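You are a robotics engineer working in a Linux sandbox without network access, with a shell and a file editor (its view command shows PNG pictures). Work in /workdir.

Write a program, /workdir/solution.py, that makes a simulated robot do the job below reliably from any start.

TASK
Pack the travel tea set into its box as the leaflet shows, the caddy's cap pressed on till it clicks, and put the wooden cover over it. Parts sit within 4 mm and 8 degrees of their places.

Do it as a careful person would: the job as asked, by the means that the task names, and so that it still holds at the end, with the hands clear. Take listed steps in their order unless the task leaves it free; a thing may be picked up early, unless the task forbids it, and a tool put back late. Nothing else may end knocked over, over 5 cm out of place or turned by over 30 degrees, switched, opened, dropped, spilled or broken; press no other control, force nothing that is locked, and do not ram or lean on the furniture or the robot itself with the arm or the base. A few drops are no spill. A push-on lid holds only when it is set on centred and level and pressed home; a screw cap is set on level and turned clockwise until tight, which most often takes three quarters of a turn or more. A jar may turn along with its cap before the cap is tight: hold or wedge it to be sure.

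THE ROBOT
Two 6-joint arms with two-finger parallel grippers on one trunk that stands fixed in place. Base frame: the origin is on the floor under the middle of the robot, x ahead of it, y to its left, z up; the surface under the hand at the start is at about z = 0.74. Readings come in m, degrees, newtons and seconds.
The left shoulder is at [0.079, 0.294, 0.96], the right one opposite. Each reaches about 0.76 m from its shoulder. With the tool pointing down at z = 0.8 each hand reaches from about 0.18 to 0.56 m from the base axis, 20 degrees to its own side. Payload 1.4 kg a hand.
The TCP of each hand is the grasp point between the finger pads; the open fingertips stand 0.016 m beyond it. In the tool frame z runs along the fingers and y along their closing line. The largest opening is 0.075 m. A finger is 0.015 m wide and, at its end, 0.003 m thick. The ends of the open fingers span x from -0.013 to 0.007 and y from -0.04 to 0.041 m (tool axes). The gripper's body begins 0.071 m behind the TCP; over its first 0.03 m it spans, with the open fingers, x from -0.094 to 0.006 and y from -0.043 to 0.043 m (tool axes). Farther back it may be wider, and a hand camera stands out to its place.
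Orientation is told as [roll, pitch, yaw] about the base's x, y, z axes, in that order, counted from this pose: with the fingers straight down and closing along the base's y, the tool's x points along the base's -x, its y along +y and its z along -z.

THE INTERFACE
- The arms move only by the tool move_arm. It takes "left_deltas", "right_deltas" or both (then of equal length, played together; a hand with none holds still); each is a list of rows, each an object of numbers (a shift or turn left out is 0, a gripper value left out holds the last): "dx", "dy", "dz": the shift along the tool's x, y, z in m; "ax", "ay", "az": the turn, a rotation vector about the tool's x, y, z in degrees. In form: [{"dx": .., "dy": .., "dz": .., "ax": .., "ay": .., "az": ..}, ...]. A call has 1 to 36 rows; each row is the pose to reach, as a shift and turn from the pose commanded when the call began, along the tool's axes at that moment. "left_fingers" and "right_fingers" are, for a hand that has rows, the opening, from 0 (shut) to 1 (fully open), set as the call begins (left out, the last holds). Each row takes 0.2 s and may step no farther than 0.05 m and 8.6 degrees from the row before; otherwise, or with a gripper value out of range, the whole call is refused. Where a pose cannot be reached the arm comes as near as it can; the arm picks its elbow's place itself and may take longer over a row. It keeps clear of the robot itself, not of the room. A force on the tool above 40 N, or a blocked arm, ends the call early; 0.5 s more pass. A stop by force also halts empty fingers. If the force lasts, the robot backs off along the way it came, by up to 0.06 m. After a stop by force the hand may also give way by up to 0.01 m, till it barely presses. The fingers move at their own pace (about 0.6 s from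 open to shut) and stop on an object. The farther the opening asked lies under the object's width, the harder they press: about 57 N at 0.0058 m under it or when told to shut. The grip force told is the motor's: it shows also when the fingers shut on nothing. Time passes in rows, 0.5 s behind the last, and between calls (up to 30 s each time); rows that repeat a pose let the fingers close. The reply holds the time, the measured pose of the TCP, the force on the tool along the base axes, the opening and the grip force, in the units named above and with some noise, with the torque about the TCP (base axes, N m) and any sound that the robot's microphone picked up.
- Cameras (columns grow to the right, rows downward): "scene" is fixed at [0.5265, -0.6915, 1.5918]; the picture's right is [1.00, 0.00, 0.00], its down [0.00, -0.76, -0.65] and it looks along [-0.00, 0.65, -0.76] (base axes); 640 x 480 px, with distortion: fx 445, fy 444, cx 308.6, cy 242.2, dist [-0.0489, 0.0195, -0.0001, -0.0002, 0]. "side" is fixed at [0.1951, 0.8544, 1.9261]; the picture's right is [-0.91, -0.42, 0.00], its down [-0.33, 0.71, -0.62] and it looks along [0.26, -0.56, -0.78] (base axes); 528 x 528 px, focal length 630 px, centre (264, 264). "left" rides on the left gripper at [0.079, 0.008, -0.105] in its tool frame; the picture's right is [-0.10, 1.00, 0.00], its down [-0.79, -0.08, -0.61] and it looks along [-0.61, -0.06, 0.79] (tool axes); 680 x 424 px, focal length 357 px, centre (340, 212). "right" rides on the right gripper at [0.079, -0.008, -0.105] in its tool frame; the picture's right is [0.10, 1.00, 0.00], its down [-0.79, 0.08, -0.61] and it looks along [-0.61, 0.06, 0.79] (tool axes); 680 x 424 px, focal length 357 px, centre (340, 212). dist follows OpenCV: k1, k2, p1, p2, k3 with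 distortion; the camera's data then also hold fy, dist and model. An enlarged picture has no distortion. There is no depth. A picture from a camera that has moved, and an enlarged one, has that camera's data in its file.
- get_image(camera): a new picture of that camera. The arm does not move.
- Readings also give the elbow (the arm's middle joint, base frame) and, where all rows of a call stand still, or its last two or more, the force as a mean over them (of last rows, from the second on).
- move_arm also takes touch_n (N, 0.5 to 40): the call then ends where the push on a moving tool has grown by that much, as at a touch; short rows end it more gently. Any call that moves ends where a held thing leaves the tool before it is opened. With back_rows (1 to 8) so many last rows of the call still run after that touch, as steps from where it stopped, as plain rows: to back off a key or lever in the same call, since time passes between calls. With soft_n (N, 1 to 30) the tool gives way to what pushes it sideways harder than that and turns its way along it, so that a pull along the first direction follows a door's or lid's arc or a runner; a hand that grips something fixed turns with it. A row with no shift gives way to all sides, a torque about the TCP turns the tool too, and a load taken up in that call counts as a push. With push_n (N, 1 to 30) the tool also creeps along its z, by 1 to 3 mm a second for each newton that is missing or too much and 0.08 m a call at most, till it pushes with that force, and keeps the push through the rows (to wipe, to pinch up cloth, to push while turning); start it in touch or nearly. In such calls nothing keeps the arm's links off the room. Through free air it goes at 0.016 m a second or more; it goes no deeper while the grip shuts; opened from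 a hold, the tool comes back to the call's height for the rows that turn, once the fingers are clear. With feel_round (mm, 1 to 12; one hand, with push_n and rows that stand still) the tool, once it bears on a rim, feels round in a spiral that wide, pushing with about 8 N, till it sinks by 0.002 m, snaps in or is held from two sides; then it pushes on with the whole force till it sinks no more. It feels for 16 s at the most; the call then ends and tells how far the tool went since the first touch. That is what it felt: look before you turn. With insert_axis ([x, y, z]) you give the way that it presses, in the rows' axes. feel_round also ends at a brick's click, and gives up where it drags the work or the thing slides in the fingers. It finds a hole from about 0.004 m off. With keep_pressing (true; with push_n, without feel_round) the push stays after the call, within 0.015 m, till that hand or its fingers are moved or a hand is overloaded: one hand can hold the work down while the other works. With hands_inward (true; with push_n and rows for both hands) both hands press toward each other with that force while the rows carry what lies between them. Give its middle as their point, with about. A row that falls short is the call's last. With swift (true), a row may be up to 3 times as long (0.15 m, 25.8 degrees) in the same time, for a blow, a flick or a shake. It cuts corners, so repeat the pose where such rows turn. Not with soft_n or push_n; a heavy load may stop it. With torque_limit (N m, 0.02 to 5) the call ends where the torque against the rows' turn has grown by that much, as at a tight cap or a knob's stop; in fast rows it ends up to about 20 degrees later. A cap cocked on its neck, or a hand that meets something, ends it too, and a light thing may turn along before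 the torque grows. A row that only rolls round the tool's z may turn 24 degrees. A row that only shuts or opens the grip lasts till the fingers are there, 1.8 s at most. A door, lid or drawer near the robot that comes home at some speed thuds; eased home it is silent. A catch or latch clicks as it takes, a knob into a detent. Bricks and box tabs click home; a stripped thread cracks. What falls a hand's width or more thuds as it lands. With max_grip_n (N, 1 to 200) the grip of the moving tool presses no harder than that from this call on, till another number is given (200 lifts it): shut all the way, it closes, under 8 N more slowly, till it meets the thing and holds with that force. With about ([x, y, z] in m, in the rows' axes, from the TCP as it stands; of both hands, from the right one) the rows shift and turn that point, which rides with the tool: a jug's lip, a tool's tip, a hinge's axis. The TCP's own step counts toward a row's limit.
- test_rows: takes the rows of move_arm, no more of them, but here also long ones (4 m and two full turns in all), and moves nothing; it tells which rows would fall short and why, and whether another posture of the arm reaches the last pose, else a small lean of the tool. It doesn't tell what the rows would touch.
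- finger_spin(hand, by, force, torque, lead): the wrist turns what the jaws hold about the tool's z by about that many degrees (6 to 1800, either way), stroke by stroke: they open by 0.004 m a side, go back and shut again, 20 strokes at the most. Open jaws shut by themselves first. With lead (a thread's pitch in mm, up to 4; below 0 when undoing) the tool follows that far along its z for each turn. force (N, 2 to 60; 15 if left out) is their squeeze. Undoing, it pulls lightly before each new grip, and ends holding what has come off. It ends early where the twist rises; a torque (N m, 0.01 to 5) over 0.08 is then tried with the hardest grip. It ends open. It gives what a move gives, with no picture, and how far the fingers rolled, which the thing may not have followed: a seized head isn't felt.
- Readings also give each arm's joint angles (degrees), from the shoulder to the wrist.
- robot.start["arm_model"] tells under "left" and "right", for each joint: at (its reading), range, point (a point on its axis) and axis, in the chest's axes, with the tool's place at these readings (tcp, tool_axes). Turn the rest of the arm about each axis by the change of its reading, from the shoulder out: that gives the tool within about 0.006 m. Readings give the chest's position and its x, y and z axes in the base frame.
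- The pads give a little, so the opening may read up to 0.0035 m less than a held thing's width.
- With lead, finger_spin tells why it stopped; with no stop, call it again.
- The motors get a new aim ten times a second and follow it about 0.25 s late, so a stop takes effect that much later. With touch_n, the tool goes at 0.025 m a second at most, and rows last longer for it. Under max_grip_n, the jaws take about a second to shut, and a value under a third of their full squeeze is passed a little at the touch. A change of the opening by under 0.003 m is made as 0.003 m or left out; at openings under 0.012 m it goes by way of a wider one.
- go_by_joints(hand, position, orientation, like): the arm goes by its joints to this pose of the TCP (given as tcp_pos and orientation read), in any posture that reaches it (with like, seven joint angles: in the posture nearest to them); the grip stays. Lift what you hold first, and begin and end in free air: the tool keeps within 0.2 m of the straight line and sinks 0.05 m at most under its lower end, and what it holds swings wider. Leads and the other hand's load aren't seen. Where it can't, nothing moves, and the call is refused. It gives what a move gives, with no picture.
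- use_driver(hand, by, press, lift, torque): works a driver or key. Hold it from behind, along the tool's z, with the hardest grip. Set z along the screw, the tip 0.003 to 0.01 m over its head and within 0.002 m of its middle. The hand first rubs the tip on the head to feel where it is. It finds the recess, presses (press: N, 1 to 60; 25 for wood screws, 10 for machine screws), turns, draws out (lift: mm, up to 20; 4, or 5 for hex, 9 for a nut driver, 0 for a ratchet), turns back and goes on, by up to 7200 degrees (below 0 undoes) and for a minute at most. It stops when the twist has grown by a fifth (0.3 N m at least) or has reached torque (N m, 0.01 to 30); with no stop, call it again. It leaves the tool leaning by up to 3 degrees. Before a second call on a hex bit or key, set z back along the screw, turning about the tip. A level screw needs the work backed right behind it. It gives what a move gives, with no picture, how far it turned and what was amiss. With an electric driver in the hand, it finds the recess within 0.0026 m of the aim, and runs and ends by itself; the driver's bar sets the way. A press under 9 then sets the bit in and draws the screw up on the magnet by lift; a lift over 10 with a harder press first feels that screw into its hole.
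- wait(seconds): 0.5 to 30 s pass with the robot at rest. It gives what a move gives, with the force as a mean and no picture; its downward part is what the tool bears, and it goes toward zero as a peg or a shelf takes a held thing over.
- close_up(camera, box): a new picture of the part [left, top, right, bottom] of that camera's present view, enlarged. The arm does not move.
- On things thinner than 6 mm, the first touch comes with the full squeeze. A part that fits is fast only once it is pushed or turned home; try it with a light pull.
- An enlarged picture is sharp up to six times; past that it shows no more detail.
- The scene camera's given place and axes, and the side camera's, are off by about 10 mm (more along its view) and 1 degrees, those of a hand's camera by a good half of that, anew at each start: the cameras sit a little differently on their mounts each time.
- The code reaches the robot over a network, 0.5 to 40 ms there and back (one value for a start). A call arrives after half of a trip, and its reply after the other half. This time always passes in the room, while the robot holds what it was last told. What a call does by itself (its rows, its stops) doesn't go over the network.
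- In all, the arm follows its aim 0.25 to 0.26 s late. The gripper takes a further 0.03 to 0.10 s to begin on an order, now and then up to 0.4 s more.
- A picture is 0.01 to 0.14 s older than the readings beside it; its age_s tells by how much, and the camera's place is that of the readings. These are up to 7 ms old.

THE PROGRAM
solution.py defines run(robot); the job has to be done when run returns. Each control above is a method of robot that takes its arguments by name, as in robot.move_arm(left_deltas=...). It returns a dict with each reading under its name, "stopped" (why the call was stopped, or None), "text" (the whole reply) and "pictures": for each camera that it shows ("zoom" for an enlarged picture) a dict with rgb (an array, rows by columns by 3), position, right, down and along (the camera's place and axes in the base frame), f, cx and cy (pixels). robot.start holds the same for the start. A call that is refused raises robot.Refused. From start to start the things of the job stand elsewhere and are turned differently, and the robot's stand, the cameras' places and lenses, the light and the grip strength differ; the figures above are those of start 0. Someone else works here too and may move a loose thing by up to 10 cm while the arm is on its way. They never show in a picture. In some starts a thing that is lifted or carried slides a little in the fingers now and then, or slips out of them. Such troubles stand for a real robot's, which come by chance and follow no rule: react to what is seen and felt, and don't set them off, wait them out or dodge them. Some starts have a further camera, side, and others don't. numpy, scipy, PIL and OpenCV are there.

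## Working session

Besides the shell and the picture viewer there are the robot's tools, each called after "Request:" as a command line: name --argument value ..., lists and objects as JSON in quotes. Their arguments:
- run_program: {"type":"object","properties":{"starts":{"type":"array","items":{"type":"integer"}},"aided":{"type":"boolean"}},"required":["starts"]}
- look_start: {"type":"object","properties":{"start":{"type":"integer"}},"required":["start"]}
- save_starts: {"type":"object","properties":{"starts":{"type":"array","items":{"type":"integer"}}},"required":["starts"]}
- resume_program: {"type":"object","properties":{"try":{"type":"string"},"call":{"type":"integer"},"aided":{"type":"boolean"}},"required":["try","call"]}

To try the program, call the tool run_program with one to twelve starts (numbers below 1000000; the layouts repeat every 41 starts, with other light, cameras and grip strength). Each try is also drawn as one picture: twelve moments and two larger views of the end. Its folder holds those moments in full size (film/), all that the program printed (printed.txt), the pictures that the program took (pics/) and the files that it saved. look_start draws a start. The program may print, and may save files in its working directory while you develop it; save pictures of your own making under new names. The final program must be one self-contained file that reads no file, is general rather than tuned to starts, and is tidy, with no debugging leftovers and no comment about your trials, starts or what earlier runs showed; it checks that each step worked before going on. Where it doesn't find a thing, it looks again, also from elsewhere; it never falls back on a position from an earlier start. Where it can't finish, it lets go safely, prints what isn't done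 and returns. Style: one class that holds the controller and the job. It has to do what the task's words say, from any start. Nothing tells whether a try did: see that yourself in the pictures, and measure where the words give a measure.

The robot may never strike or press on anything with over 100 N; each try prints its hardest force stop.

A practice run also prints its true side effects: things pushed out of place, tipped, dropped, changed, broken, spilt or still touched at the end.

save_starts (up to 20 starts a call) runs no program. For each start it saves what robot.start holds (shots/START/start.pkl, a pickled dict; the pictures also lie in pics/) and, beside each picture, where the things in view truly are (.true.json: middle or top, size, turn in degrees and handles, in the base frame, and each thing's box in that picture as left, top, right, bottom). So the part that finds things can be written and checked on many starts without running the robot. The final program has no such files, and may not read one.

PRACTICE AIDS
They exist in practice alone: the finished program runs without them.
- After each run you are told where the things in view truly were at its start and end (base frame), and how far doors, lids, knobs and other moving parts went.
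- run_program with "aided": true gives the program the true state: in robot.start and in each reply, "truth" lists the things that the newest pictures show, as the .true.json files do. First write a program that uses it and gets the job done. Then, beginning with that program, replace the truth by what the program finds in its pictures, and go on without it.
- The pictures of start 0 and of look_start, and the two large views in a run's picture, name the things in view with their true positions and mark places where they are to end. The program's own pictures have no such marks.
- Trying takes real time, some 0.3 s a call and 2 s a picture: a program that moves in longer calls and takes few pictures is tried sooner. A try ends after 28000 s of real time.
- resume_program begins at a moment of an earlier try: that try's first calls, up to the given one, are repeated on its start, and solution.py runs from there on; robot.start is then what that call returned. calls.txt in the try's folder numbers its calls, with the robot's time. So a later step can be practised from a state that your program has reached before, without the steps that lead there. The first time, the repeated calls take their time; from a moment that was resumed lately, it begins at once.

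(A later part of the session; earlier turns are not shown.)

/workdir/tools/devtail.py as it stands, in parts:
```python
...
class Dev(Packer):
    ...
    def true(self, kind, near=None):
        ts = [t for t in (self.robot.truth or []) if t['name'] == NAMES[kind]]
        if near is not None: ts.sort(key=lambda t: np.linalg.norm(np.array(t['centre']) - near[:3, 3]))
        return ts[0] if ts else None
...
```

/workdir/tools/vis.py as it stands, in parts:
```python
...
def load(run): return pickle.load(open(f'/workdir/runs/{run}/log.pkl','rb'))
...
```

```bash
cd /workdir; cat src/a_geom.py src/b_shapebits.py src/c_models.py
```

```text
"""Packs the travel tea set into its box and puts the cover over it.

The hand cameras do the measuring: edge models of the fingers, the box and the
parts are fitted to their pictures.  Views of the box calibrate the arms; each
part is then picked and set down under the eye of the hand that carries it.
Poses are 4 x 4 matrices in the base frame, in metres.
"""
from types import SimpleNamespace as Record

import cv2
import numpy as np
from scipy.optimize import least_squares
from scipy.spatial.transform import Rotation

MM = 0.001
DEG = np.pi / 180
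UP = np.array([0.0, 0.0, 1.0])


# ---------------------------------------------------------------- geometry

def turn(vector):
    return Rotation.from_rotvec(vector).as_matrix()


def turn_vector(matrix):
    return Rotation.from_matrix(matrix).as_rotvec()


def pose(position=(0, 0, 0), rotation=np.eye(3)):
    result = np.eye(4)
    result[:3, :3], result[:3, 3] = rotation, position
    return result


def upright(position, yaw=0.0):
    return pose(position, turn(yaw * UP))


def inverse(frame):
    return pose(-frame[:3, 3] @ frame[:3, :3], frame[:3, :3].T)


def carry(frame, points):
    return np.asarray(points) @ frame[:3, :3].T + frame[:3, 3]


def shifted(frames, shift):
    result = np.array(frames)
    result[..., :3, 3] += shift
    return result


def nudged(frame, step):
    """The frame after a shift and a turn along its own axes."""
    return frame @ pose(step[:3], turn(step[3:]))


def difference(frame, other):
    """The step that nudges frame onto other."""
    between = inverse(frame) @ other
    return np.r_[between[:3, 3], turn_vector(between[:3, :3])]


def yaw_of(frame):
    return np.arctan2(frame[1, 0] - frame[0, 1], frame[0, 0] + frame[1, 1])


def levelled(frame, height):
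    return upright((*frame[:2, 3], height), yaw_of(frame))


def lean_of(frame):
    return np.arccos(np.clip(frame[2, 2], -1, 1))


def unit(vectors):
    return vectors / np.maximum(np.linalg.norm(vectors, axis=-1, keepdims=True), 1e-12)


def spread(shift, height, lean, yaw):
    """Standard deviations of a pose, from millimetres and degrees."""
    return np.array([shift * MM, shift * MM, height * MM, lean * DEG, lean * DEG, yaw * DEG])


def tool_pose(position, tilt, heading, roll=0.0):
    """Fingers tilted from straight down toward the heading, then rolled."""
    facing = turn(heading * UP) @ turn([0, -tilt, 0]) @ np.diag([-1.0, 1.0, -1.0])
    return pose(position, facing @ turn(roll * UP))


# ------------------------------------------------------------------ shapes
# Shapes are written in millimetres, with the origin in the middle of the foot.
# A paint tells how brightness, greenness and yellowness change into a material.

GREEN, RED, GOLD, CLAY = (0, 1, 0), (0, -1, 0), (0, 0, 1), (-0.6, -0.55, -0.55)
FOAM, WOOD, BAMBOO, DARK = (0.35, 0.5, 0.8), (-0.45, -0.3, -0.85), (0, -0.6, 0.8), (-1, 0, 0)
ANY = (0, 0, 0)
OUTLINE, RIDGE, GROOVE = range(3)


def circle(radius, centre=(0, 0), count=56):
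    """Points round a level circle and the outward direction at each."""
    angles = (np.arange(count) + 0.5) * 2 * np.pi / count
    outward = np.c_[np.cos(angles), np.sin(angles), np.zeros(count)]
    return np.r_[centre, 0] + radius * outward, outward


def polyline(corners, spacing):
    """Points along level lines; outward is to the right of the way."""
    points, outward = [], []
    for start, end in zip(np.array(corners[:-1], float), np.array(corners[1:], float)):
        count = max(3, int(np.linalg.norm(end - start) / spacing + 0.37))
        along = unit(end - start)
        points += [[*(start + (end - start) * (k + 0.5) / count), 0] for k in range(count)]
        outward += [[along[1], -along[0], 0]] * count
    return np.array(points), np.array(outward)


def rectangle(x, y, spacing=6):
    return polyline([(x, -y), (x, y), (-x, y), (-x, -y), (x, -y)], spacing)


def edge(points, first, second, kind, paint):
    """Samples of the edge between two faces with these normals.

    An outline shows where just one face looks at the camera, and its paint is that
    of the body.  Ridges and grooves show with both, and have the first face's paint.
    """
    first, second = np.broadcast_to(first, points.shape), np.broadcast_to(second, points.shape)
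    across = unit(second - first * np.sum(first * second, 1, keepdims=True))
    inward = {OUTLINE: -unit(first + second), RIDGE: -across, GROOVE: across}[kind]
    return np.c_[points * MM, unit(np.cross(first, second)), inward, np.tile(paint, (len(points), 1)),
                 first, second, np.full(len(points), kind == OUTLINE)]


def level_edge(path, height, first, second, kind, paint):
    """An edge along a level path; faces are given by their slope: 0 outward, 90 up."""
    points, outward = path
    faces = [np.cos(slope * DEG) * outward + np.sin(slope * DEG) * UP for slope in (first, second)]
    return edge(points + height * UP, *faces, kind, paint)


def corner_edges(x, y, low, high, kind, paint, count=12):
    """The upright edges of a block."""
    heights = low + (high - low) * (np.arange(count) + 0.5) / count
    return np.vstack([edge(np.c_[np.full(count, i * x), np.full(count, j * y), heights],
                           np.array([i, 0.0, 0]), np.array([0, j, 0.0]), kind, paint)
                      for i in (-1, 1) for j in (-1, 1)])


def cone(start, end, radii, paint, count=14):
    return Record(start=np.array(start) * MM, end=np.array(end) * MM, radii=np.array(radii) * MM,
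                  paint=paint, count=count)


def turned_body(profile):
    """Rough distance to a body of revolution with this (height, radius) profile."""
    heights, radii = np.array(profile, float).T * MM

    def distance(points):
        z = points[..., 2]
        side = np.hypot(points[..., 0], points[..., 1]) - np.interp(z, heights, radii)
        return np.maximum(side, np.maximum(heights[0] - z, z - heights[-1]))
    return distance


def block(x, y, low, high, centre=(0, 0)):
    middle, half = np.r_[centre, (low + high) / 2] * MM, np.array([x, y, (high - low) / 2]) * MM
    return lambda points: (np.abs(points - middle) - half).max(-1)


def union(*bodies):
    return lambda points: np.min([body(points) for body in bodies], 0)


def shape(edges, cones, body, height, radius):
    return Record(edges=np.vstack(edges), cones=cones, body=body, height=height * MM, radius=radius * MM)


def overlap(thing, other):
    """Whether two things would reach into each other."""
    return any(second.shape.body(carry(inverse(second.frame) @ first.frame, first.shape.edges[:, :3])).min() < -2 * MM
               or np.linalg.norm(first.frame[:3, 3] - second.frame[:3, 3]) < 0.02
               for first, second in ((thing, other), (other, thing)))


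def vessel(paint, lip_paint, foot, base, rim, lip):
    """A cup-like shape, white inside, from (height, radius) pairs."""
    wall = -np.degrees(np.arctan2(rim[1] - base[1], rim[0] - base[0]))
    edges = [level_edge(circle(base[1]), base[0], wall, -75, OUTLINE, paint),
             level_edge(circle(rim[1]), rim[0], wall, 45, OUTLINE, paint),
             level_edge(circle(rim[1], count=32), rim[0], wall, 45, RIDGE, ANY),
             level_edge(circle(lip[1]), lip[0], 45, 180 + wall, OUTLINE, ANY),
             level_edge(circle(lip[1]), lip[0], 45, 180 + wall, RIDGE, lip_paint)]
    side = cone((0, 0, base[0]), (0, 0, rim[0]), (base[1], rim[1]), paint)
    return shape(edges, [side], turned_body([(0, foot), base, rim, (lip[0] + 0.01, rim[1])]), lip[0], rim[1])
SLAB_TOP, FOAM_TOP, CRADLE_TOP = 12, 25.7, 32.7
HOLES = dict(bowl=((40, 78), 26.7), jug=((40, -6), 27.2), caddy=((40, -83), 24.2), cup=((-43, 82), 21.8))
CRADLE = (-46, -36)
BAR_HEIGHT = 113


def box_shape():
    top, slab = rectangle(83.5, 122.5), rectangle(89.7, 128.7, 12)
    edges = [level_edge(top, FOAM_TOP, 90, 0, OUTLINE, FOAM), level_edge(top, FOAM_TOP, 90, 0, RIDGE, ANY),
             level_edge(top, SLAB_TOP, 0, 90, GROOVE, FOAM), level_edge(slab, 0.5, 0, -90, OUTLINE, WOOD)]
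    for centre, radius in HOLES.values():
        rim = circle(radius, centre, 44)
        edges += [level_edge(rim, FOAM_TOP, 90, 180, OUTLINE, FOAM), level_edge(rim, FOAM_TOP, 90, 180, RIDGE, ANY),
                  level_edge(rim, SLAB_TOP, 180, 90, GROOVE, FOAM)]
    for end in (-1, 1):
        for x, y, face in ((14.5, 76.5, 0), (10.5, 72.5, 180)):
            wall = np.add(CRADLE, end * np.array([(x, 22), (x, y), (-x, y), (-x, 22)]))
            edges.append(level_edge(polyline(wall, 9), CRADLE_TOP, 90, face, RIDGE, ANY))
    foam = block(83.5, 122.5, 0, FOAM_TOP)

    def holed_foam(points):
        holes = [radius * MM - np.linalg.norm(points[..., :2] - np.array(centre) * MM, axis=-1)
                 for centre, radius in HOLES.values()]
        return np.max([foam(points), *holes], 0)
    return shape(edges, [], union(holed_foam, block(90, 129, 0, SLAB_TOP)), CRADLE_TOP, 157)


def cover_shape():
    rim = rectangle(89.8, 128.8, 7)
    edges = [level_edge(rim, 86.7, 90, 0, OUTLINE, ANY), level_edge(rim, 86.7, 90, 0, RIDGE, ANY),
             level_edge(rim, 0.2, 0, -90, OUTLINE, WOOD),
             corner_edges(89.7, 128.7, 0, 87, OUTLINE, WOOD), corner_edges(89.7, 128.7, 0, 87, RIDGE, ANY)]
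    handle = [cone((0, -32, BAR_HEIGHT), (0, 32, BAR_HEIGHT), (5.8, 5.8), GOLD, 20)]
    handle += [cone((0, y, 88), (0, y, 102), (5.8, 5.8), GOLD, 7) for y in (-45, 45)]
    posts = [block(4, 4, 87, 112, (0, y)) for y in (-45, 45)]
    body = union(block(90, 129, 0, 87), block(4, 42, BAR_HEIGHT - 4, BAR_HEIGHT + 4), *posts)
    return shape(edges, handle, body, 121, 157)


def lid_shape():
    edges = [level_edge(circle(33), 6, 0, -90, OUTLINE, GREEN), level_edge(circle(33), 7.9, 0, 78, OUTLINE, GREEN),
             level_edge(circle(9.4, count=20), 27.3, -10, 85, OUTLINE, ANY)]
    profile = [(0, 27), (5.9, 27), (6, 33), (7.9, 33), (11.5, 18), (13.5, 7.5), (17, 7.5), (28, 9.5)]
    return shape(edges, [cone((0, 0, 17), (0, 0, 27), (7.5, 9.4), ANY, 6)], turned_body(profile), 28, 33)


def caddy_shape():
    edges = [level_edge(circle(23), 0, 0, -90, OUTLINE, RED), level_edge(circle(23), 49.4, 0, 80, RIDGE, RED),
             level_edge(circle(20.7), 58.5, 0, 70, OUTLINE, ANY), level_edge(circle(18.7), 59.5, 180, 90, OUTLINE, ANY)]
    sides = [cone((0, 0, 0), (0, 0, 49), (23, 23), RED, 20), cone((0, 0, 52), (0, 0, 58), (20.7, 20.7), ANY, 4)]
    return shape(edges, sides, turned_body([(0, 23), (49.4, 23), (50.5, 20.7), (58.5, 20.7), (59.5, 19)]), 60, 23)


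def cap_shape():
    edges = [level_edge(circle(23), 0, 0, -90, OUTLINE, GOLD), level_edge(circle(23), 14.5, 0, 45, OUTLINE, GOLD),
             level_edge(circle(21.7), 15.9, 45, 90, OUTLINE, GOLD), level_edge(circle(21.6), 16, 45, 90, RIDGE, ANY),
             level_edge(circle(23, count=32), 14.5, 0, 45, RIDGE, ANY)]
    side = cone((0, 0, 0), (0, 0, 14.5), (23, 23), GOLD, 7)
    return shape(edges, [side], turned_body([(0, 23), (14.5, 23), (16, 21.5)]), 16, 23)


def tongs_shape(paint):
    """Two strips that bow out from the joint, which is at the +y end."""
    strip = np.array([(6.4, -70), (8.45, -30), (5.4, 51), (5.1, 70)])
    outside = polyline([*strip, *strip[::-1] * [-1, 1]], 5)
    gap = strip[:3] - [3, 0]
    inside = polyline([*gap, *gap[::-1] * [-1, 1]], 7)
    edges = [level_edge(outside, 0.3, 0, -90, OUTLINE, paint), level_edge(outside, 16, 0, 90, OUTLINE, paint),
             level_edge(inside, 16, 180, 90, OUTLINE, ANY)]
    heights = np.linspace(2, 14, 6)[:, None] * UP
    for side in (-1, 1):
        across, along = np.array([side, 0.0, 0]), np.array([0, 1.0, 0])
        tip = polyline(np.array([(3.2, -70), (6.6, -70)]) * [side, 1] if side > 0 else [(-6.6, -70), (-3.2, -70)], 1)
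        edges += [edge(heights + [side * 6.4, -70, 0], across, -along, OUTLINE, paint),
                  edge(heights + [side * 5.1, 70, 0], across, along, OUTLINE, paint),
                  level_edge(tip, 0.3, 0, -90, OUTLINE, paint), level_edge(tip, 16, 0, 90, RIDGE, ANY)]
    return shape(edges, [], block(5, 69, 1, 15), 16, 70)


def spout_shape():
    """The jug's spout, a wedge that points along +y."""
    tip, keel = np.array([0, 36, 62.0]), np.array([0, 27, 47.0])
    shares = np.linspace(0.05, 0.8, 10)[:, None]
    roots = [np.array([side * 9, 26.5, 61.5]) for side in (-1, 1)]
    cheeks = [unit(np.cross(root - tip, keel - tip)) * side for side, root in zip((-1, 1), roots)]
    edges = [edge(tip + shares * (root - tip), UP, cheek, OUTLINE, CLAY) for root, cheek in zip(roots, cheeks)]
    edges.append(edge(tip + shares * (keel - tip), *cheeks, OUTLINE, CLAY))
    return shape(edges, [], block(3, 2, 57, 61, (0, 29)), 62, 36)


SHAPES = dict(box=box_shape(), cover=cover_shape(), lid=lid_shape(), caddy=caddy_shape(), cap=cap_shape(),
              tongs=tongs_shape(BAMBOO),
              cup=vessel(GREEN, GREEN, 14, (4.4, 17.1), (31.2, 25), (32, 23.9)),
              bowl=vessel(GREEN, GREEN, 18, (4.4, 22.6), (48.9, 32), (50, 30.8)),
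              jug=vessel(CLAY, RED, 22, (2.2, 23.8), (60.9, 28), (62, 26.9)))
SPOUT = spout_shape()

# The outline of a finger as its camera sees it: x, distance from the pad's face, z.
FINGER = np.array([(7.1, 20.5, -46), (7, 13.5, -29), (6.6, 7.3, -13.2), (6.3, 2.5, 14.6), (5.5, 0, 14.4),
                   (-4.8, 0, 14.3), (-17.3, 0, 0.3), (-34.8, 1.1, -19.5), (-48.6, 2, -35)]) * MM
FINGER_ROOT = np.array([(-78, 3, -68), (-40, 30, -70), (7, 31, -70), (7, 27, -59)]) * MM
OPENING = 0.075


def both_fingers(points, width):
    return [(points + [0, width / 2, 0]) * [1, side, 1] for side in (-1, 1)]


def finger_shape(width):
    rows = []
    for side, corners in zip((-1, 1), both_fingers(FINGER, width)):
        for k, count in enumerate((7, 7, 12, 2, 3, 4, 8, 6)):
            start, end = corners[k], corners[k + 1]
            points = start + (end - start) * (np.arange(count)[:, None] + 0.5) / count
            inward = (0, -side, 0) if k < 3 else (0, 0, -1) if k == 3 else (0, side, 0)
            rows.append(np.c_[points, np.tile(np.r_[unit(end - start), inward, DARK], (count, 1))])
    rows = np.vstack(rows)
    to_camera = np.tile([0.6, 0, -0.8], (len(rows), 2))
    return shape([np.c_[rows, to_camera, np.zeros(len(rows))]], [], lambda points: points[..., 0] * 0 + 1, 0, 0)


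def finger_points(width):
    rim = np.vstack([FINGER, FINGER_ROOT])
    rim = np.vstack([rim, (rim + np.roll(rim, 1, 0)) / 2])
    pad = np.array([(x, 0, z) for z in range(5, -60, -10) for x in np.linspace(7, 0.9 * z - 16, 4)]) * MM
    return np.vstack(both_fingers(np.vstack([rim, pad]), width))


def bulk_points():
    """Points on the gripper's body, the wrist and the camera, in the tool frame."""
    body = [(x, y, z) for x in (-94, -60, -27, 7) for y in (-43, 0, 43) for z in (-71, -101)]
    wrist = [(x, y, z) for x, y in ((-80, 0), (-8, 0), (-44, -36), (-44, 36)) for z in (-140, -190, -230)]
    camera = (85, 0, -113) + np.vstack([np.eye(3), -np.eye(3), (0.7, 0, 0.7)]) * (20, 28, 20)
    return np.vstack([body, wrist, camera, (20, 0, -115), (45, 0, -110)]) * MM


BULK = bulk_points()
```

```bash
cd /workdir; cat src/d_vision.py src/e_kin.py; cat tools/build.sh tools/devtail.py tools/hooks.py tools/dv.py tools/miss.py; cat /tmp/res.py
```

```text
# ------------------------------------------------------------------ vision

PAINT_AXES = np.array([[1 / 3, 1 / 3, 1 / 3], [-2, 2, 0], [0, 1.4, -1.4]], np.float32)
RAY_STEPS = np.cumsum(np.linspace(1.5, 13, 26)) * MM


def tones(rgb):
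    """Brightness, greenness and yellowness; their differences don't depend on the light."""
    return np.log(np.maximum(rgb, 0) + 20) @ PAINT_AXES.T


def make_view(picture, camera):
    rgb = cv2.GaussianBlur(picture["rgb"].astype(np.float32), (0, 0), 0.7)
    return Record(rgb=rgb, camera=camera, focal=picture["f"], slopes={},
                  centre=np.array([picture["cx"], picture["cy"]]) - 0.5,
                  hidden=np.zeros(rgb.shape[:2], np.uint8))


def camera_of(picture):
    axes = np.transpose([picture["right"], picture["down"], picture["along"]])
    return pose(picture["position"], Rotation.from_matrix(axes).as_matrix())


def project(view, points):
    local = (points - view.camera[:3, 3]) @ view.camera[:3, :3]
    return local[..., :2] / np.maximum(local[..., 2:], 0.01) * view.focal + view.centre


def lookup(image, pixels, method=cv2.INTER_LINEAR):
    pixels = pixels.astype(np.float32)
    return cv2.remap(image, pixels[..., 0], pixels[..., 1], method, borderMode=cv2.BORDER_REPLICATE)


def in_sight(view, pixels):
    height, width = view.hidden.shape
    inside = np.all((pixels > 4) & (pixels < [width - 5, height - 5]), -1)
    column, row = np.moveaxis(np.clip(pixels, 0, [width - 1, height - 1]).astype(int), -1, 0)
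    return inside & (view.hidden[row, column] == 0)


def hide_hand(view, tool, width):
    """Marks what the camera's own fingers and gripper cover."""
    body = np.array([(x, y, -66) for x in (9, -94) for y in (-60, 60)]) * MM
    for corners in (*both_fingers(np.vstack([FINGER, FINGER_ROOT]), width), body):
        outline = cv2.convexHull(project(view, carry(tool, corners)).round().astype(np.int32))
        cv2.fillConvexPoly(view.hidden, outline, 1)
    view.hidden = cv2.dilate(view.hidden, np.ones((9, 9), np.uint8))


def cone_outline(side, eye):
    """The two lines where a cone turns away from the eye."""
    length = np.linalg.norm(side.end - side.start)
    axis, flare = (side.end - side.start) / length, (side.radii[1] - side.radii[0]) / length
    height = (eye - side.start) @ axis
    toward = eye - side.start - height * axis
    cosine = (side.radii[0] + flare * height) / (np.linalg.norm(toward) + 1e-9)
    if abs(cosine) > 0.95:
        return np.zeros((0, 12))
    along = (np.arange(side.count)[:, None] + 0.5) / side.count * length
    rows = []
    for sign in (-1, 1):
        outward = cosine * unit(toward) + sign * np.sqrt(1 - cosine ** 2) * np.cross(axis, unit(toward))
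        points = side.start + along * axis + (side.radii[0] + flare * along) * outward
        rows.append(np.c_[points, np.tile(np.r_[axis + flare * outward, -outward, side.paint], (side.count, 1))])
    return np.vstack(rows)


def facing_edges(view, model, frame, others=()):
    """Points, normals in the picture and paints of the edges that no body hides."""
    eye = carry(inverse(frame), view.camera[:3, 3])
    sight = unit(eye - model.edges[:, :3])
    first, second = np.sum(sight * model.edges[:, 12:15], 1), np.sum(sight * model.edges[:, 15:18], 1)
    shown = np.where(model.edges[:, 18] > 0, first * second < 0, (first > 0.05) & (second > 0.05))
    rows = np.vstack([model.edges[shown, :12]] + [cone_outline(side, eye) for side in model.cones])
    rays = rows[:, None, :3] + unit(eye - rows[:, :3])[:, None] * RAY_STEPS[:, None]
    free = model.body(rays).min(1) > -0.7 * MM
    for other, place in others:
        free &= other.body(carry(inverse(place) @ frame, rays)).min(1) > 0.3 * MM
    rows = rows[free & ((carry(frame, rows[:, :3]) - view.camera[:3, 3]) @ view.camera[:3, 2] > 0.03)]
    pixels, ahead, inward = (project(view, carry(frame, rows[:, :3] + 1e-4 * step))
                             for step in (0, rows[:, 3:6], rows[:, 6:9]))
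    normals = unit((ahead - pixels)[:, ::-1] * [-1, 1])
    normals *= np.where(np.sum(normals * (inward - pixels), 1) < 0, -1, 1)[:, None]
    return rows[:, :3], normals, rows[:, 9:12]


def trace(view, pixels, normals, paints, reach):
    """Looks along each normal for a sharp edge: how far, whether found, whether the paint is right."""
    steps = np.arange(-reach - 5, reach + 5.1, 0.5)
    line = pixels[:, None] + steps[:, None] * normals[:, None]
    aside = (normals[:, ::-1] * [-1, 1])[:, None]
    colours = sum(lookup(view.rgb, line + k * aside, cv2.INTER_CUBIC) for k in (-1.5, 0, 1.5)) / 3
    shades = tones(colours)
    painted = np.einsum("nsc,nc->ns", shades, paints)
    behind = np.max([np.roll(painted, -depth, 1) for depth in (3, 6, 9)], 0) - np.roll(painted, 3, 1)
    fitting = np.where(paints.any(1, keepdims=True), np.clip(behind / 0.2 - 0.15, 0, 1), 1)
    sharpness = np.linalg.norm((np.roll(shades, -2, 1) - np.roll(shades, 2, 1)) * [2, 0.8, 0.8], axis=2)
    peak = (sharpness >= np.roll(sharpness, 1, 1)) & (sharpness > np.roll(sharpness, -1, 1))
    peak &= (sharpness > 0.07) & (np.abs(steps) <= reach)
    merit = peak * (fitting + 0.04) * np.minimum(sharpness, 0.5) * np.exp(-1.5 * (steps / reach) ** 2)
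    best = merit.argmax(1)
    # The middle of the edge is taken from the plain colours, where blur doesn't shift it.
    change = np.roll(colours, -1, 1) - np.roll(colours, 1, 1)
    rise = np.einsum("nsc,nc->ns", change, change[np.arange(len(best)), best])
    rise *= np.abs(steps - steps[best, None]) <= 1.5
    rise = np.maximum(rise - 0.4 * rise.max(1, keepdims=True), 0) + 1e-9
    return rise @ steps / rise.sum(1), merit.max(1) > 0.01, fitting[np.arange(len(best)), best] > 0.03


def fit(views, model, frame, sigma, others=(), reaches=(9, 6, 4, 3, 2.5), expected=None):
    """Moves the model from frame until its edges lie on those in the pictures.

    sigma tells how far it may be from the expected pose.  quality is the share of
    the edges in sight that were met, and seen is their share of all facing edges.
    """
    expected = frame if expected is None else expected
    for reach in reaches:
        matches, proper, facing, shown = [], [], 0, 0
        for view in views:
            points, normals, paints = facing_edges(view, model, frame, others)
            pixels = project(view, carry(frame, points))
            clear = in_sight(view, pixels)
            facing, shown = facing + len(points), shown + clear.sum()
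            if clear.any():
                offsets, found, painted = trace(view, pixels[clear], normals[clear], paints[clear], reach)
                goals = np.sum(pixels * normals, 1)[clear] + offsets
                matches.append((view, points[clear][found], normals[clear][found], goals[found]))
                proper += list(painted[found])
        if sum(proper) < 12:
            return Record(frame=frame, quality=0.0, seen=shown / max(facing, 1), count=0)
        for _ in range(3):
            misses, slopes = (np.concatenate(part) for part in zip(*(edge_misses(frame, *m) for m in matches)))
            scale = max(0.5, reach / 5)
            weights = 1 / (scale ** 2 + misses ** 2) * min(0.5, 60 / len(misses))
            certainty = slopes.T @ (weights[:, None] * slopes)
            pull = difference(frame, expected) / sigma ** 2 - slopes.T @ (weights * misses)
            frame = nudged(frame, np.linalg.solve(certainty + np.diag(sigma ** -2), pull))
    met = np.sum((np.abs(misses) < 1.2) & proper)
    return Record(frame=frame, start=expected, quality=met / shown, seen=shown / facing, count=met)


def edge_misses(frame, view, points, normals, goals):
    """Pixels by which edge points miss their goals, and how a nudge changes that."""
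    to_camera = inverse(view.camera) @ frame
    local = carry(to_camera, points)
    flat = np.sum(local[:, :2] / local[:, 2:] * normals, 1)
    pull = (np.c_[normals, -flat] * view.focal / local[:, 2:]) @ to_camera[:3, :3]
    return flat * view.focal + normals @ view.centre - goals, np.c_[pull, np.cross(points, pull)]


def paint_slopes(view, paint, blur):
    """The gradient of a paint over the picture."""
    if (paint, blur) not in view.slopes:
        smooth = cv2.GaussianBlur(tones(view.rgb) @ np.float32(paint), (0, 0), blur)
        view.slopes[paint, blur] = np.dstack([cv2.Sobel(smooth, -1, 1, 0), cv2.Sobel(smooth, -1, 0, 1)]) * (blur / 3)
    return view.slopes[paint, blur]


def scan(view, model, frame, shifts, blur, others=()):
    """How well the model's painted edges lie on the picture after each shift."""
    points, normals, paints = facing_edges(view, model, frame, others)
    painted = np.flatnonzero(paints.any(1))
    painted = painted[::1 + len(painted) // 100]
    total, shown = np.zeros(len(shifts)), np.zeros(len(shifts))
    for paint in set(map(tuple, paints[painted])):
        rows = painted[(paints[painted] == paint).all(1)]
        pixels = project(view, carry(frame, points[rows]) + shifts[:, None])
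        slopes, clear = lookup(paint_slopes(view, paint, blur), pixels), in_sight(view, pixels)
        length = np.hypot(slopes[..., 0], slopes[..., 1]) + 1e-6
        cosine = np.einsum("snc,nc->sn", slopes, normals[rows]) / length
        total += np.sum(clear * cosine * cosine * cosine * length / (length + 0.08), 1)
        shown += clear.sum(1)
    return total / np.maximum(shown, max(0.7 * len(painted), 12))


def search(view, model, frame, span, yaws=(0,), blur=2.0, others=(), count=3):
    """The likeliest places of the model within span of frame, at the same height."""
    step = blur * np.linalg.norm(frame[:3, 3] - view.camera[:3, 3]) / view.focal
    tiles = int(np.ceil(span / (12 * step)))
    ticks = np.linspace(-1, 1, 2 * int(span / tiles / step) + 3) * span / tiles
    shifts = np.array([(x, y, 0) for x in ticks for y in ticks])
    places = []
    for i, j in np.ndindex(tiles, tiles):
        middle = shifted(frame, np.array([2 * i + 1 - tiles, 2 * j + 1 - tiles, 0]) * span / tiles)
        for yaw in yaws:
            trial = middle @ upright((0, 0, 0), yaw)
            scores = scan(view, model, trial, shifts, blur, others)
            places.append((scores.max(), shifted(trial, shifts[scores.argmax()])))
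    chosen = []
    for score, place in sorted(places, key=lambda entry: -entry[0]):
        apart = all(np.linalg.norm(place[:3, 3] - other[:3, 3]) > 6 * step for other in chosen)
        if apart and score > 0.1 and len(chosen) < count:
            chosen.append(place)
    return chosen


def best_fit(views, model, frames, sigma, others=(), reaches=(14, 9, 6, 4, 3, 2.5), expected=None):
    """The fit, from any of the frames, that meets the most edges."""
    fits = [fit(views, model, frame, sigma, others, reaches, expected) for frame in frames]
    return max(fits, key=lambda match: match.quality * match.count, default=Record(frame=np.eye(4), quality=0.0, seen=0.0))


def settle(view, model, frames, sigma, others, reaches):
    """Fits from the frames, and again from beside the result, where a twin edge may have held it."""
    match = best_fit([view], model, frames, sigma, others, reaches)
    if match.quality < 0.25:
        return match
    beside = [shifted(match.frame, view.camera[:3, 1] * step * MM) for step in (-1.2, 1.2)]
    second = best_fit([view], model, beside, sigma, others, (4, 3, 2.5, 2.5), match.start)
    return max(match, second, key=lambda option: option.quality * option.count)


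def fit_mount(picture, mount, width):
    """Where the camera really sits on the gripper, from the outline of the fingers."""
    red = dict(picture, rgb=picture["rgb"][..., [0, 0, 0]])
    view, model = make_view(red, mount), finger_shape(width)
    sideways, depths = np.arange(-16, 17), np.arange(-24, 25, 2)
    shifts = np.array(np.meshgrid(sideways, sideways, depths)).reshape(3, -1).T @ mount[:3, :3].T * MM
    guess = pose(shifts[scan(view, model, np.eye(4), shifts, 2.5).argmax()])
    match = fit([view], model, guess, spread(8, 8, 0.5, 0.5), reaches=(10, 8, 6, 4, 3, 2.5, 2.5))
    return inverse(match.frame) @ mount, match.quality


def spout_yaw(view, jug, others):
    """The turn of the jug that lays the edges of its spout best on the picture."""
    yaws, scores = np.arange(-180, 180) * DEG, []
    for yaw in yaws:
        frame = jug @ upright((0, 0, 0), yaw)
        points, normals, _ = facing_edges(view, SPOUT, frame, [(SHAPES["jug"], jug), *others])
        pixels = project(view, carry(frame, points))
        slopes = lookup(paint_slopes(view, CLAY, 1.5), pixels[None])[0] if len(points) else normals
        length = np.linalg.norm(slopes, axis=1) + 1e-6
        scores.append(np.sum(in_sight(view, pixels) * (np.sum(slopes * normals, 1) / length) ** 5 * length / (length + 0.1)))
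    return yaws[np.argmax(scores)], max(scores)
# -------------------------------------------------------------- kinematics

JOINTS = [0, 1, 3, 4, 5, 6]


def read_arm(start, hand):
    """The arm's joint axes in the base frame, as they lie at the start."""
    model = start["arm_model"][hand]
    chest = pose(start["chest position"], Rotation.from_matrix(np.transpose(start["chest axes"])).as_matrix())
    tool = pose(model["tcp"], Rotation.from_matrix(np.transpose(model["tool_axes"])).as_matrix())
    return Record(zero=np.array(model["at"])[JOINTS] * DEG, limits=np.array(model["range"])[JOINTS] * DEG,
                  points=carry(chest, np.array(model["point"])[JOINTS]),
                  axes=unit(np.array(model["axis"])[JOINTS]) @ chest[:3, :3].T, tool=chest @ tool)


def forward(chain, angles):
    """Tool poses for rows of joint angles, and how each joint shifts and turns the tool."""
    angles = np.atleast_2d(angles)
    frames, points, axes = np.tile(np.eye(4), (len(angles), 1, 1)), [], []
    for point, axis, angle in zip(chain.points, chain.axes, (angles - chain.zero).T):
        points.append(frames[:, :3, :3] @ point + frames[:, :3, 3])
        axes.append(frames[:, :3, :3] @ axis)
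        joint = np.tile(np.eye(4), (len(angles), 1, 1))
        joint[:, :3, :3] = turn(angle[:, None] * axis)
        joint[:, :3, 3] = point - joint[:, :3, :3] @ point
        frames = frames @ joint
    frames = frames @ chain.tool
    points, axes = np.array(points), np.array(axes)
    return frames, np.concatenate([np.cross(axes, frames[:, :3, 3] - points), axes], 2).transpose(1, 2, 0)


def true_tools(chain, angles, errors):
    """Tool poses of an arm with six joint offsets and a displaced flange."""
    return forward(chain, np.add(angles, errors[:6]))[0] @ nudged(np.eye(4), errors[6:])


def pose_errors(goals, frames):
    turns = turn_vector(goals[:, :3, :3] @ frames[:, :3, :3].transpose(0, 2, 1))
    return np.c_[goals[:, :3, 3] - frames[:, :3, 3], turns]


def backward(chain, goals, limits, seed):
    """Joint angles that come nearest to each goal, and the distance that is left."""
    goals, weights = np.array(goals), np.array([1, 1, 1, 0.3, 0.3, 0.3])
    angles = np.tile(seed, (len(goals), 1))
    for _ in range(40):
        frames, effects = forward(chain, angles)
        errors, effects = pose_errors(goals, frames) * weights, effects * weights[:, None]
        left = np.linalg.norm(errors, axis=1)
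        if left.max() < 1e-6:
            break
        damping = (1e-5 + 0.05 * left ** 2)[:, None, None] * np.eye(6)
        across = effects.transpose(0, 2, 1)
        steps = np.linalg.solve(across @ effects + damping, across @ errors[..., None])[..., 0]
        steps /= np.maximum(1, np.abs(steps).max(1, keepdims=True) / 0.4)
        angles = np.clip(angles + steps, *limits.T)
    return angles, left


def glide(start, goals, pace):
    """Poses along straight lines through the goals, slowing down toward the last."""
    path = []
    for number, goal in enumerate(goals, 1):
        shift, swing = goal[:3, 3] - start[:3, 3], yaw_of(goal @ inverse(start))
        rest = turn_vector(start[:3, :3].T @ turn(-swing * UP) @ goal[:3, :3])
        length = max(np.linalg.norm(shift), np.hypot(swing, np.linalg.norm(rest)) * 0.3, 1e-6)
        marks, step = [length], 0.002 if number == len(goals) else pace / 2
        while marks[-1] > step:
            marks.append(marks[-1] - step)
            step = min(2 * step, pace, max(marks[-1] / 2, pace / 4))
        path += [pose(start[:3, 3] + share * shift, turn(share * swing * UP) @ start[:3, :3] @ turn(share * rest))
                 for share in np.array(marks[::-1]) / length]
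        start = goal


#!/bin/bash
cd /workdir
cat src/[a-g]_*.py > solution.py
if [ "$1" != clean ]; then python - "$@" <<'P'
import sys
s=open('tools/devtail.py').read().replace('#HOOKS',open('tools/hooks.py').read()+''.join(open(f).read() for f in sys.argv[1:]))
open('solution.py','a').write(s)
P
fi
python -m py_compile solution.py && wc -l solution.py


# ======== development wrapper ========
import pickle, time
np.set_printoptions(precision=2, suppress=True, linewidth=200)
LOG = []; STATES = {}; RESUME = None
class Spy:
    def __init__(s, r): s.r = r; s.start = r.start; s.Refused = r.Refused; s.n = 0; s.truth = r.start.get('truth'); s.t = 0; s.seen_text = set()
    def __getattr__(s, name):
        f = getattr(s.r, name)
        def call(**kw):
            out = f(**kw); s.n += 1; s.t = out.get('t', s.t)
            if out.get('truth'): s.truth = out['truth']
            extra = [l for l in out['text'].split('\n') if l and not l.startswith(('t:', 'left_', 'right_', 'chest', 'picture', 'Picture', 'left joints allow', 'right joints allow'))]
            if name == 'move_arm' and (extra or out['stopped']): print(f'   [{s.n}] !!', out['stopped'], extra)
            LOG.append(dict(what='call', n=s.n, name=name, kw={k: v for k, v in kw.items() if 'deltas' not in k}, out={k: v for k, v in out.items() if k not in ('pictures',)}))
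            return out
        return call
_fit = fit
def fit(views, model, frame, sigma, others=(), reaches=(9, 6, 4, 3, 2.5), expected=None):
    m = _fit(views, model, frame, sigma, others, reaches, expected)
    kind = {id(v): k for k, v in SHAPES.items()}
    LOG.append(dict(what='fit', n=getattr(views[0], 'n', 0), kind=kind.get(id(model)), start=frame, sigma=sigma, others=[(kind.get(id(a)), b) for a, b in others], reaches=reaches, expected=expected, match=m))
    return m
class Dev(Packer):
    def say(self, *a): print(f'[{self.robot.n}]', *a)
    def advance(self):
        idx = lambda t: None if t is None else self.things.index(t)
        STATES[self.robot.n] = pickle.dumps(dict(things=[(t.kind, t.frame, t.home, idx(t.base)) for t in self.things], arms=[{k: v for k, v in vars(a).items() if k != 'load'} for a in self.arms], spots=self.spots, pictures={h: {k: v for k, v in p.items()} for h, p in self.robot.start['pictures'].items() if h in ('left', 'right')} if not STATES else None, arm_model=self.robot.start['arm_model']))
        self.say('step', self.next_step()[0])
        super().advance()
    def look(self, arm, zoom=None, times=3):
        v = super().look(arm, zoom, times); v.n = self.robot.n
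        LOG.append(dict(what='view', n=v.n, hand=arm.hand, zoom=zoom is not None, camera=v.camera, focal=v.focal, centre=v.centre, tool=arm.tool, width=arm.width, angles=arm.angles, command=arm.command,
                        things=[(t.kind, t.frame) for t in self.things], box=self.box.frame, truth=self.robot.truth, grip=arm.grip, load=arm.load and arm.load.kind))
        return v
    def drive(self, arm, path, *a, **k):
        before = arm.angles - arm.slack; sag = arm.sag
        try: return super().drive(arm, path, *a, **k)
        finally:
            goal = true_tools(arm.chain, path[-1], arm.errors)[0]
            LOG.append(dict(what='drive', n=self.robot.n, hand=arm.hand, before=before, path=np.array(path), after=arm.angles - arm.slack, lag=arm.command - arm.angles, sag=sag, miss=arm.tool[:3, 3] - goal[:3, 3]))
    def true(self, kind, near=None):
        ts = [t for t in (self.robot.truth or []) if t['name'] == NAMES[kind]]
        if near is not None: ts.sort(key=lambda t: np.linalg.norm(np.array(t['centre']) - near[:3, 3]))
        return ts[0] if ts else None
    def versus(self, kind, frame):
        t = self.true(kind, frame)
        if not t: return ''
        return f"true-belief {(np.r_[t['centre'][:2], t['foot_top_z'][0]] - frame[:3, 3]) / MM} tilt {t['tilt']} yaw {t['yaw'] + 90 - yaw_of(frame) / DEG:.1f}"
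NAMES = dict(cup='green china cup', bowl='green brewing bowl', jug='brown sharing jug', lid='green bowl lid', caddy='red tea caddy', cap='gold caddy cap', tongs='bamboo cup tongs', box='tea set box', cover='wooden box cover')
#HOOKS
def run(robot):
    t0 = time.time(); spy = Spy(robot)
    if RESUME:
        old = pickle.load(open(f'/workdir/runs/{RESUME[0]}/dev.pkl', 'rb')); st = pickle.loads(old['states'][RESUME[1]])
        spy.start = {**old['start'], **robot.start, 'pictures': pickle.loads(old['states'][min(old['states'])])['pictures']}; spy.n = RESUME[1]
    p = Dev(spy)
    if RESUME:
        p.things = [Thing(k, f) for k, f, _, _ in st['things']]; p.box = p.things[0]; p.spots = st['spots']
        for t, (_, _, h, b) in zip(p.things, st['things']): t.home, t.base = h, None if b is None else p.things[b]
        for a, d in zip(p.arms, st['arms']): vars(a).update(d)
        p.calibrate = lambda: None
    try: p.run()
    finally:
        print('real', round(time.time() - t0), 'cpu', round(time.process_time()), 'sim', p.robot.t, 'calls', p.robot.n)
        for e in LOG:
            if e['what'] == 'fit': e['match'] = vars(e['match'])
        pickle.dump(dict(log=LOG, states=STATES, arms=[{k: v for k, v in vars(a).items() if k not in ('load', 'chain', 'home')} for a in p.arms], start={k: v for k, v in spy.start.items() if k != 'pictures'}), open('dev.pkl', 'wb'))
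def _calibrate(self):
    Packer.calibrate(self)
    out = []
    for arm in self.arms:
        own = [s for s in self.sightings if s.arm is arm]
        e = pose_errors(self.box.frame @ np.array([s.tool for s in own]), true_tools(arm.chain, [s.angles for s in own], arm.errors))
        out.append(f"{arm.hand} {len(own)} rms {np.sqrt((e[:, :3] ** 2).sum(1).mean()) / MM:.1f}")
    self.say('calibrated', *out, self.versus('box', self.box.frame))
Dev.calibrate = _calibrate
def _rel(self, kind, frame):
    t, b = self.true(kind, frame), self.true('box')
    return f"true {t['centre']} tilt {t['tilt']}" if t else ''
def _pick(self, arm, thing, hold):
    n = self.robot.n
    Packer.pick(self, arm, thing, hold)
    self.say('picked', thing.kind, arm.hand, f"tilt {np.degrees(np.arccos(-arm.tool[2, 2])):.0f} w {arm.width / MM:.1f} calls {self.robot.n - n}", (difference(inverse(hold), arm.grip) / np.repeat([MM, DEG], 3)).round(1))
Dev.pick = _pick
def _place(self, arm, base, eye):
    n = self.robot.n
    try: Packer.place(self, arm, base, eye)
    finally: self.say('placed calls', self.robot.n - n)
Dev.place = _place
def _inspect(self, view, thing, base):
    try: Packer.inspect(self, view, thing, base)
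    finally:
        seat = base.frame @ SEATS[thing.kind, base.kind].frame
        self.say('inspect', thing.kind, (difference(seat, thing.frame) / np.repeat([MM, DEG], 3)).round(1))
Dev.inspect = _inspect
from lib import *
import glob,os
from PIL import Image
class Run:
    def __init__(s,name):
        s.dir=sorted(glob.glob(f'/workdir/runs/{name}*'))[-1]; d=pickle.load(open(s.dir+'/dev.pkl','rb')); s.log=d['log']; s.arms={a['hand']:Record(**a) for a in d['arms']}; s.start=d['start']
        s.views={e['n']:e for e in s.log if e['what']=='view'}
        s.files=dict(zip([e['n'] for e in s.log if e['what']=='call' and e['name'] in('get_image','close_up')][::-1],sorted([f for f in glob.glob(s.dir+'/pics/*.png') if '/000_' not in f],key=lambda f:int(os.path.basename(f).split('_')[0]))[::-1]))
    def of(s,what): return [e for e in s.log if e['what']==what]
    def rgb(s,n): return np.array(Image.open(s.files[n]).convert('RGB'))
    def view(s,n):
        e=s.views[n]; v=make_view(dict(rgb=s.rgb(n),f=e['focal'],cx=e['centre'][0]+.5,cy=e['centre'][1]+.5),e['camera']); hide_hand(v,e['tool'],e['width']); return v
    def fits(s,n): return [e for e in s.log if e['what']=='fit' and e['n']==n and e['kind']]
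    def overlay(s,n,scale=1,which=None):
        v=s.view(n); im=cv2.resize(gam(s.rgb(n)),None,fx=scale,fy=scale,interpolation=cv2.INTER_CUBIC); best=[]
        for e in sorted(s.fits(n),key=lambda e:-e['match']['quality']*e['match']['count']):
            m=e['match']
            if m['count'] and not any(b['kind']==e['kind'] and np.linalg.norm(b['match']['frame'][:3,3]-m['frame'][:3,3])<(0.2 if e['kind'] in('box','cover') else 0.006 if e['kind']=='cup' else 0.02) for b in best) and (which is None or e['kind'] in which): best.append(e)
        for k,e in enumerate(best[:12]):
            m=e['match']; dots(im,v,SHAPES[e['kind']],m['frame'],[(SHAPES[a],b) for a,b in e['others'] if a],scale,COL[k%6])
            cv2.putText(im,f"{e['kind']} q{m['quality']:.2f} s{m['seen']:.2f} n{m['count']}",(4,28+14*k),0,0.45,COL[k%6],1,cv2.LINE_AA)
        return im
    def show(s,ns,cols=3,scale=0.8,zoom=1,which=None,crop=None): mont([s.overlay(n,zoom,which) for n in ns],'/workdir/view/m.png',cols,scale,[str(n) for n in ns],crop)
COL=[(255,0,0),(0,255,255),(255,0,255),(255,255,0),(0,255,0),(80,120,255)]
def dots(im,v,model,frame,others=(),scale=1,col=(255,0,0)):
    P,_,_=facing_edges(v,model,frame,others); px=project(v,carry(frame,P)); vis.draw(im,px[in_sight(v,px)],col,scale,im); return im
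U=np.repeat([MM,DEG],3)
if __name__=='__main__':
    R=Run(sys.argv[1]); ns=[int(a) for a in sys.argv[2:]] or list(R.views); R.show(ns,*( (1,1,2) if len(ns)==1 else (2,1) if len(ns)<=4 else (3,0.8) if len(ns)<=12 else (4,0.62)))
from dv import *
def missed(R,n,kind,scale=3,size=130,last=-1):
    v=R.view(n); e=max([e for e in R.fits(n) if e['kind']==kind],key=lambda e:e['match']['quality']*e['match']['count']) if last is None else [e for e in R.fits(n) if e['kind']==kind][last]
    others=[(SHAPES[a],b) for a,b in e['others'] if a]
    m=fit([v],SHAPES[kind],e['start'],e['sigma'],others,e['reaches'],e['expected']); f=m.frame
    P,N,C=facing_edges(v,SHAPES[kind],f,others); px=project(v,carry(f,P)); ok=in_sight(v,px); px,N,C=px[ok],N[ok],C[ok]
    off,found,_=trace(v,px,N,C,4)
    im=cv2.resize(gam(R.rgb(n)),None,fx=scale,fy=scale,interpolation=cv2.INTER_CUBIC)
    for p,nn,o,fo in zip(px,N,off,found):
        q=((p+.5)*scale-.5).round().astype(int); cv2.circle(im,tuple(q),1,(255,0,0) if not fo else (0,255,0) if abs(o)<1.2 else (0,0,255),-1)
        if fo and abs(o)>=1.2: cv2.circle(im,tuple(((p+o*nn+.5)*scale-.5).round().astype(int)),1,(255,255,0),-1)
    c=((px.min(0)+px.max(0))/2*scale).astype(int); s=size*scale; im=np.pad(im,((s,s),(s,s),(0,0)))[c[1]:c[1]+2*s,c[0]:c[0]+2*s].copy()
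    cv2.putText(im,f'{n} {kind} q{m.quality:.2f}',(4,30),0,.6,(255,255,0),1,cv2.LINE_AA); return im
if __name__=='__main__':
    R=Run(sys.argv[1]); ims=[missed(R,int(a.split(':')[0]),a.split(':')[1],last=None,size=110) for a in sys.argv[2:]]
    mont(ims,'/workdir/view/m.png',3,1.0,['']*len(ims),None)
RESUME = ('013_start0', 280)
def _p(self, arm, base, eye):
    self.lift(arm, 0.012); a = arm.tool; b = shifted(a, (0, 0.06, 0.0)); c = shifted(a, (0, -0.05, 0))
    def tell():
        self.look(arm); t = self.true('tongs'); print((np.array(t['centre']) - self.reply['right_tcp_pos']) / MM, t['tilt'], t['foot_top_z'], arm.width)
    tell()
    for k in range(8):
        path = self.solve(arm, glide(arm.tool, [shifted(c if k % 2 else b, 0.004 * UP)], 0.028))[0]
        self.drive(arm, path, touching=True); tell()
    raise SystemExit
Dev.place = _p
GRASPS['tongs'].bite = 11 * MM; GRASPS['tongs'].force = 200
```

View /workdir/start0/pics/000_scene.png

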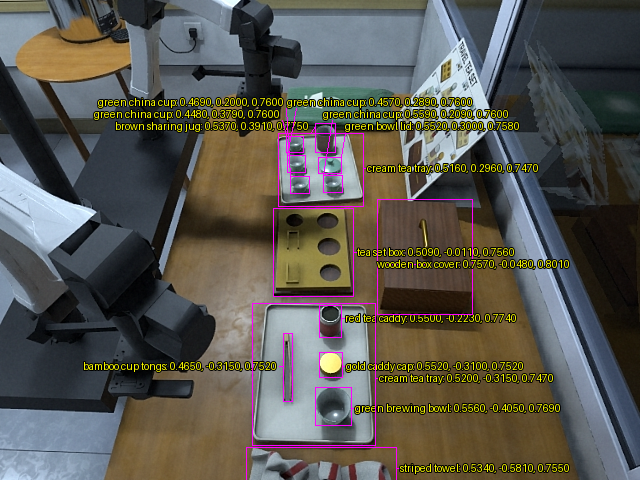

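```bash
cd /workdir; ls runs; ls runs/013_start0 runs/017_start0; cat runs/017_start0/printed.txt | tail -30; ls shots/0 shots/0/pics; python -c "
import json
d=json.load(open('shots/0/pics/000_scene.true.json'))
for t in (d if isinstance(d,list) else d.get('things',d)):
    print(t)
"
```

```text
003_start3
004_start3
005_start14
005_start2
006_start12
006_start23
007_start1
007_start5
008_start1
008_start8
009_start8
009_start9
010_start0
010_start2
010_start4
010_start6
011_start0
011_start2
012_start0
012_start2
013_start0
014_start0
015_start0
016_start0
017_start0
runs/013_start0:
calls.txt
dev.pkl
film
film.png
pics
printed.txt
solution.py

runs/017_start0:
calls.txt
dev.pkl
film
film.png
pics
printed.txt
solution.py
[280] step tongs
[288] picked tongs right tilt 14 w 14.4 calls 8 [ 0.1  0.4 -0.3  0.5 -0.3  0.1]
[ -0.1   7.9 -11.1] 1 [0.774, 0.79] 0.0144
[  0.    6.9 -10.2] 1 [0.778, 0.794] 0.014
[  0.4   8.8 -10.5] 1 [0.779, 0.796] 0.014
[  0.    6.9 -10.1] 0 [0.777, 0.794] 0.014
[  1.    8.9 -10.3] 1 [0.778, 0.795] 0.014
[ -0.2   7.  -10.2] 0 [0.777, 0.793] 0.014
[  0.8   8.3 -10.3] 1 [0.778, 0.795] 0.014
[ -0.5   6.3 -10.9] 0 [0.777, 0.794] 0.014
[  0.9   8.8 -11. ] 0 [0.778, 0.795] 0.014
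real 65 cpu 2 sim 508.9 calls 306
shots/0:
pics
start.pkl

shots/0/pics:
000_left.json
000_left.png
000_left.true.json
000_right.json
000_right.png
000_right.true.json
000_scene.json
000_scene.png
000_scene.true.json
000_side.json
000_side.png
000_side.true.json
{'name': 'tea set box', 'centre': [0.509, -0.011, 0.756], 'size': [0.258, 0.18, 0.033], 'yaw': -88.0, 'tilt': 0, 'foot_top_z': [0.74, 0.773], 'box': [273, 208, 353, 296]}
{'name': 'green brewing bowl', 'centre': [0.556, -0.405, 0.769], 'size': [0.064, 0.064, 0.05], 'yaw': 0.0, 'tilt': 0, 'foot_top_z': [0.744, 0.794], 'box': [315, 387, 351, 425]}
{'name': 'green bowl lid', 'centre': [0.552, 0.3, 0.758], 'size': [0.066, 0.066, 0.028], 'yaw': 7.0, 'tilt': 0, 'foot_top_z': [0.744, 0.772], 'box': [318, 157, 341, 173]}
{'name': 'brown sharing jug', 'centre': [0.537, 0.391, 0.775], 'size': [0.064, 0.056, 0.062], 'yaw': -83.0, 'tilt': 0, 'foot_top_z': [0.744, 0.806], 'box': [315, 123, 335, 152]}
{'name': 'green china cup', 'centre': [0.559, 0.209, 0.76], 'size': [0.05, 0.05, 0.032], 'yaw': 7.0, 'tilt': 0, 'foot_top_z': [0.744, 0.776], 'box': [323, 175, 342, 192]}
{'name': 'green china cup', 'centre': [0.448, 0.379, 0.76], 'size': [0.05, 0.05, 0.032], 'yaw': 7.0, 'tilt': 0, 'foot_top_z': [0.744, 0.776], 'box': [286, 136, 303, 152]}
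{'name': 'green china cup', 'centre': [0.457, 0.289, 0.76], 'size': [0.05, 0.05, 0.032], 'yaw': 7.0, 'tilt': 0, 'foot_top_z': [0.744, 0.776], 'box': [287, 155, 305, 172]}
{'name': 'green china cup', 'centre': [0.469, 0.2, 0.76], 'size': [0.05, 0.05, 0.032], 'yaw': 7.0, 'tilt': 0, 'foot_top_z': [0.744, 0.776], 'box': [290, 176, 309, 193]}
{'name': 'red tea caddy', 'centre': [0.55, -0.223, 0.774], 'size': [0.046, 0.046, 0.06], 'yaw': 0.0, 'tilt': 0, 'foot_top_z': [0.744, 0.804], 'box': [319, 305, 341, 337]}
{'name': 'bamboo cup tongs', 'centre': [0.465, -0.315, 0.752], 'size': [0.14, 0.017, 0.016], 'yaw': -86.0, 'tilt': 0, 'foot_top_z': [0.744, 0.76], 'box': [283, 333, 292, 401]}
{'name': 'wooden box cover', 'centre': [0.757, -0.048, 0.801], 'size': [0.258, 0.18, 0.121], 'yaw': -93.0, 'tilt': 0, 'foot_top_z': [0.74, 0.861], 'handles': [[0.757, -0.048, 0.853]], 'box': [377, 199, 472, 314]}
{'name': 'gold caddy cap', 'centre': [0.552, -0.31, 0.752], 'size': [0.046, 0.046, 0.016], 'yaw': 0.0, 'tilt': 0, 'foot_top_z': [0.744, 0.76], 'box': [319, 352, 342, 377]}
{'name': 'cream tea tray', 'centre': [0.516, 0.296, 0.747], 'size': [0.29, 0.22, 0.014], 'yaw': -83.0, 'tilt': 0, 'foot_top_z': [0.74, 0.754], 'box': [278, 133, 363, 206]}
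{'name': 'cream tea tray', 'centre': [0.52, -0.315, 0.747], 'size': [0.29, 0.22, 0.014], 'yaw': -90.0, 'tilt': 0, 'foot_top_z': [0.74, 0.754], 'box': [252, 303, 375, 445]}
{'name': 'striped towel', 'centre': [0.534, -0.581, 0.755], 'corners': [[0.414, -0.473, 0.753], [0.416, -0.686, 0.741], [0.668, -0.673, 0.744], [0.645, -0.493, 0.742]], 'top_z': 0.786, 'own_corners': [[0.664, -0.546, 0.741], [0.413, -0.479, 0.741], [0.416, -0.686, 0.741], [0.668, -0.673, 0.744]], 'lies_open': 0.34, 'box': [246, 447, 396, 495]}
```

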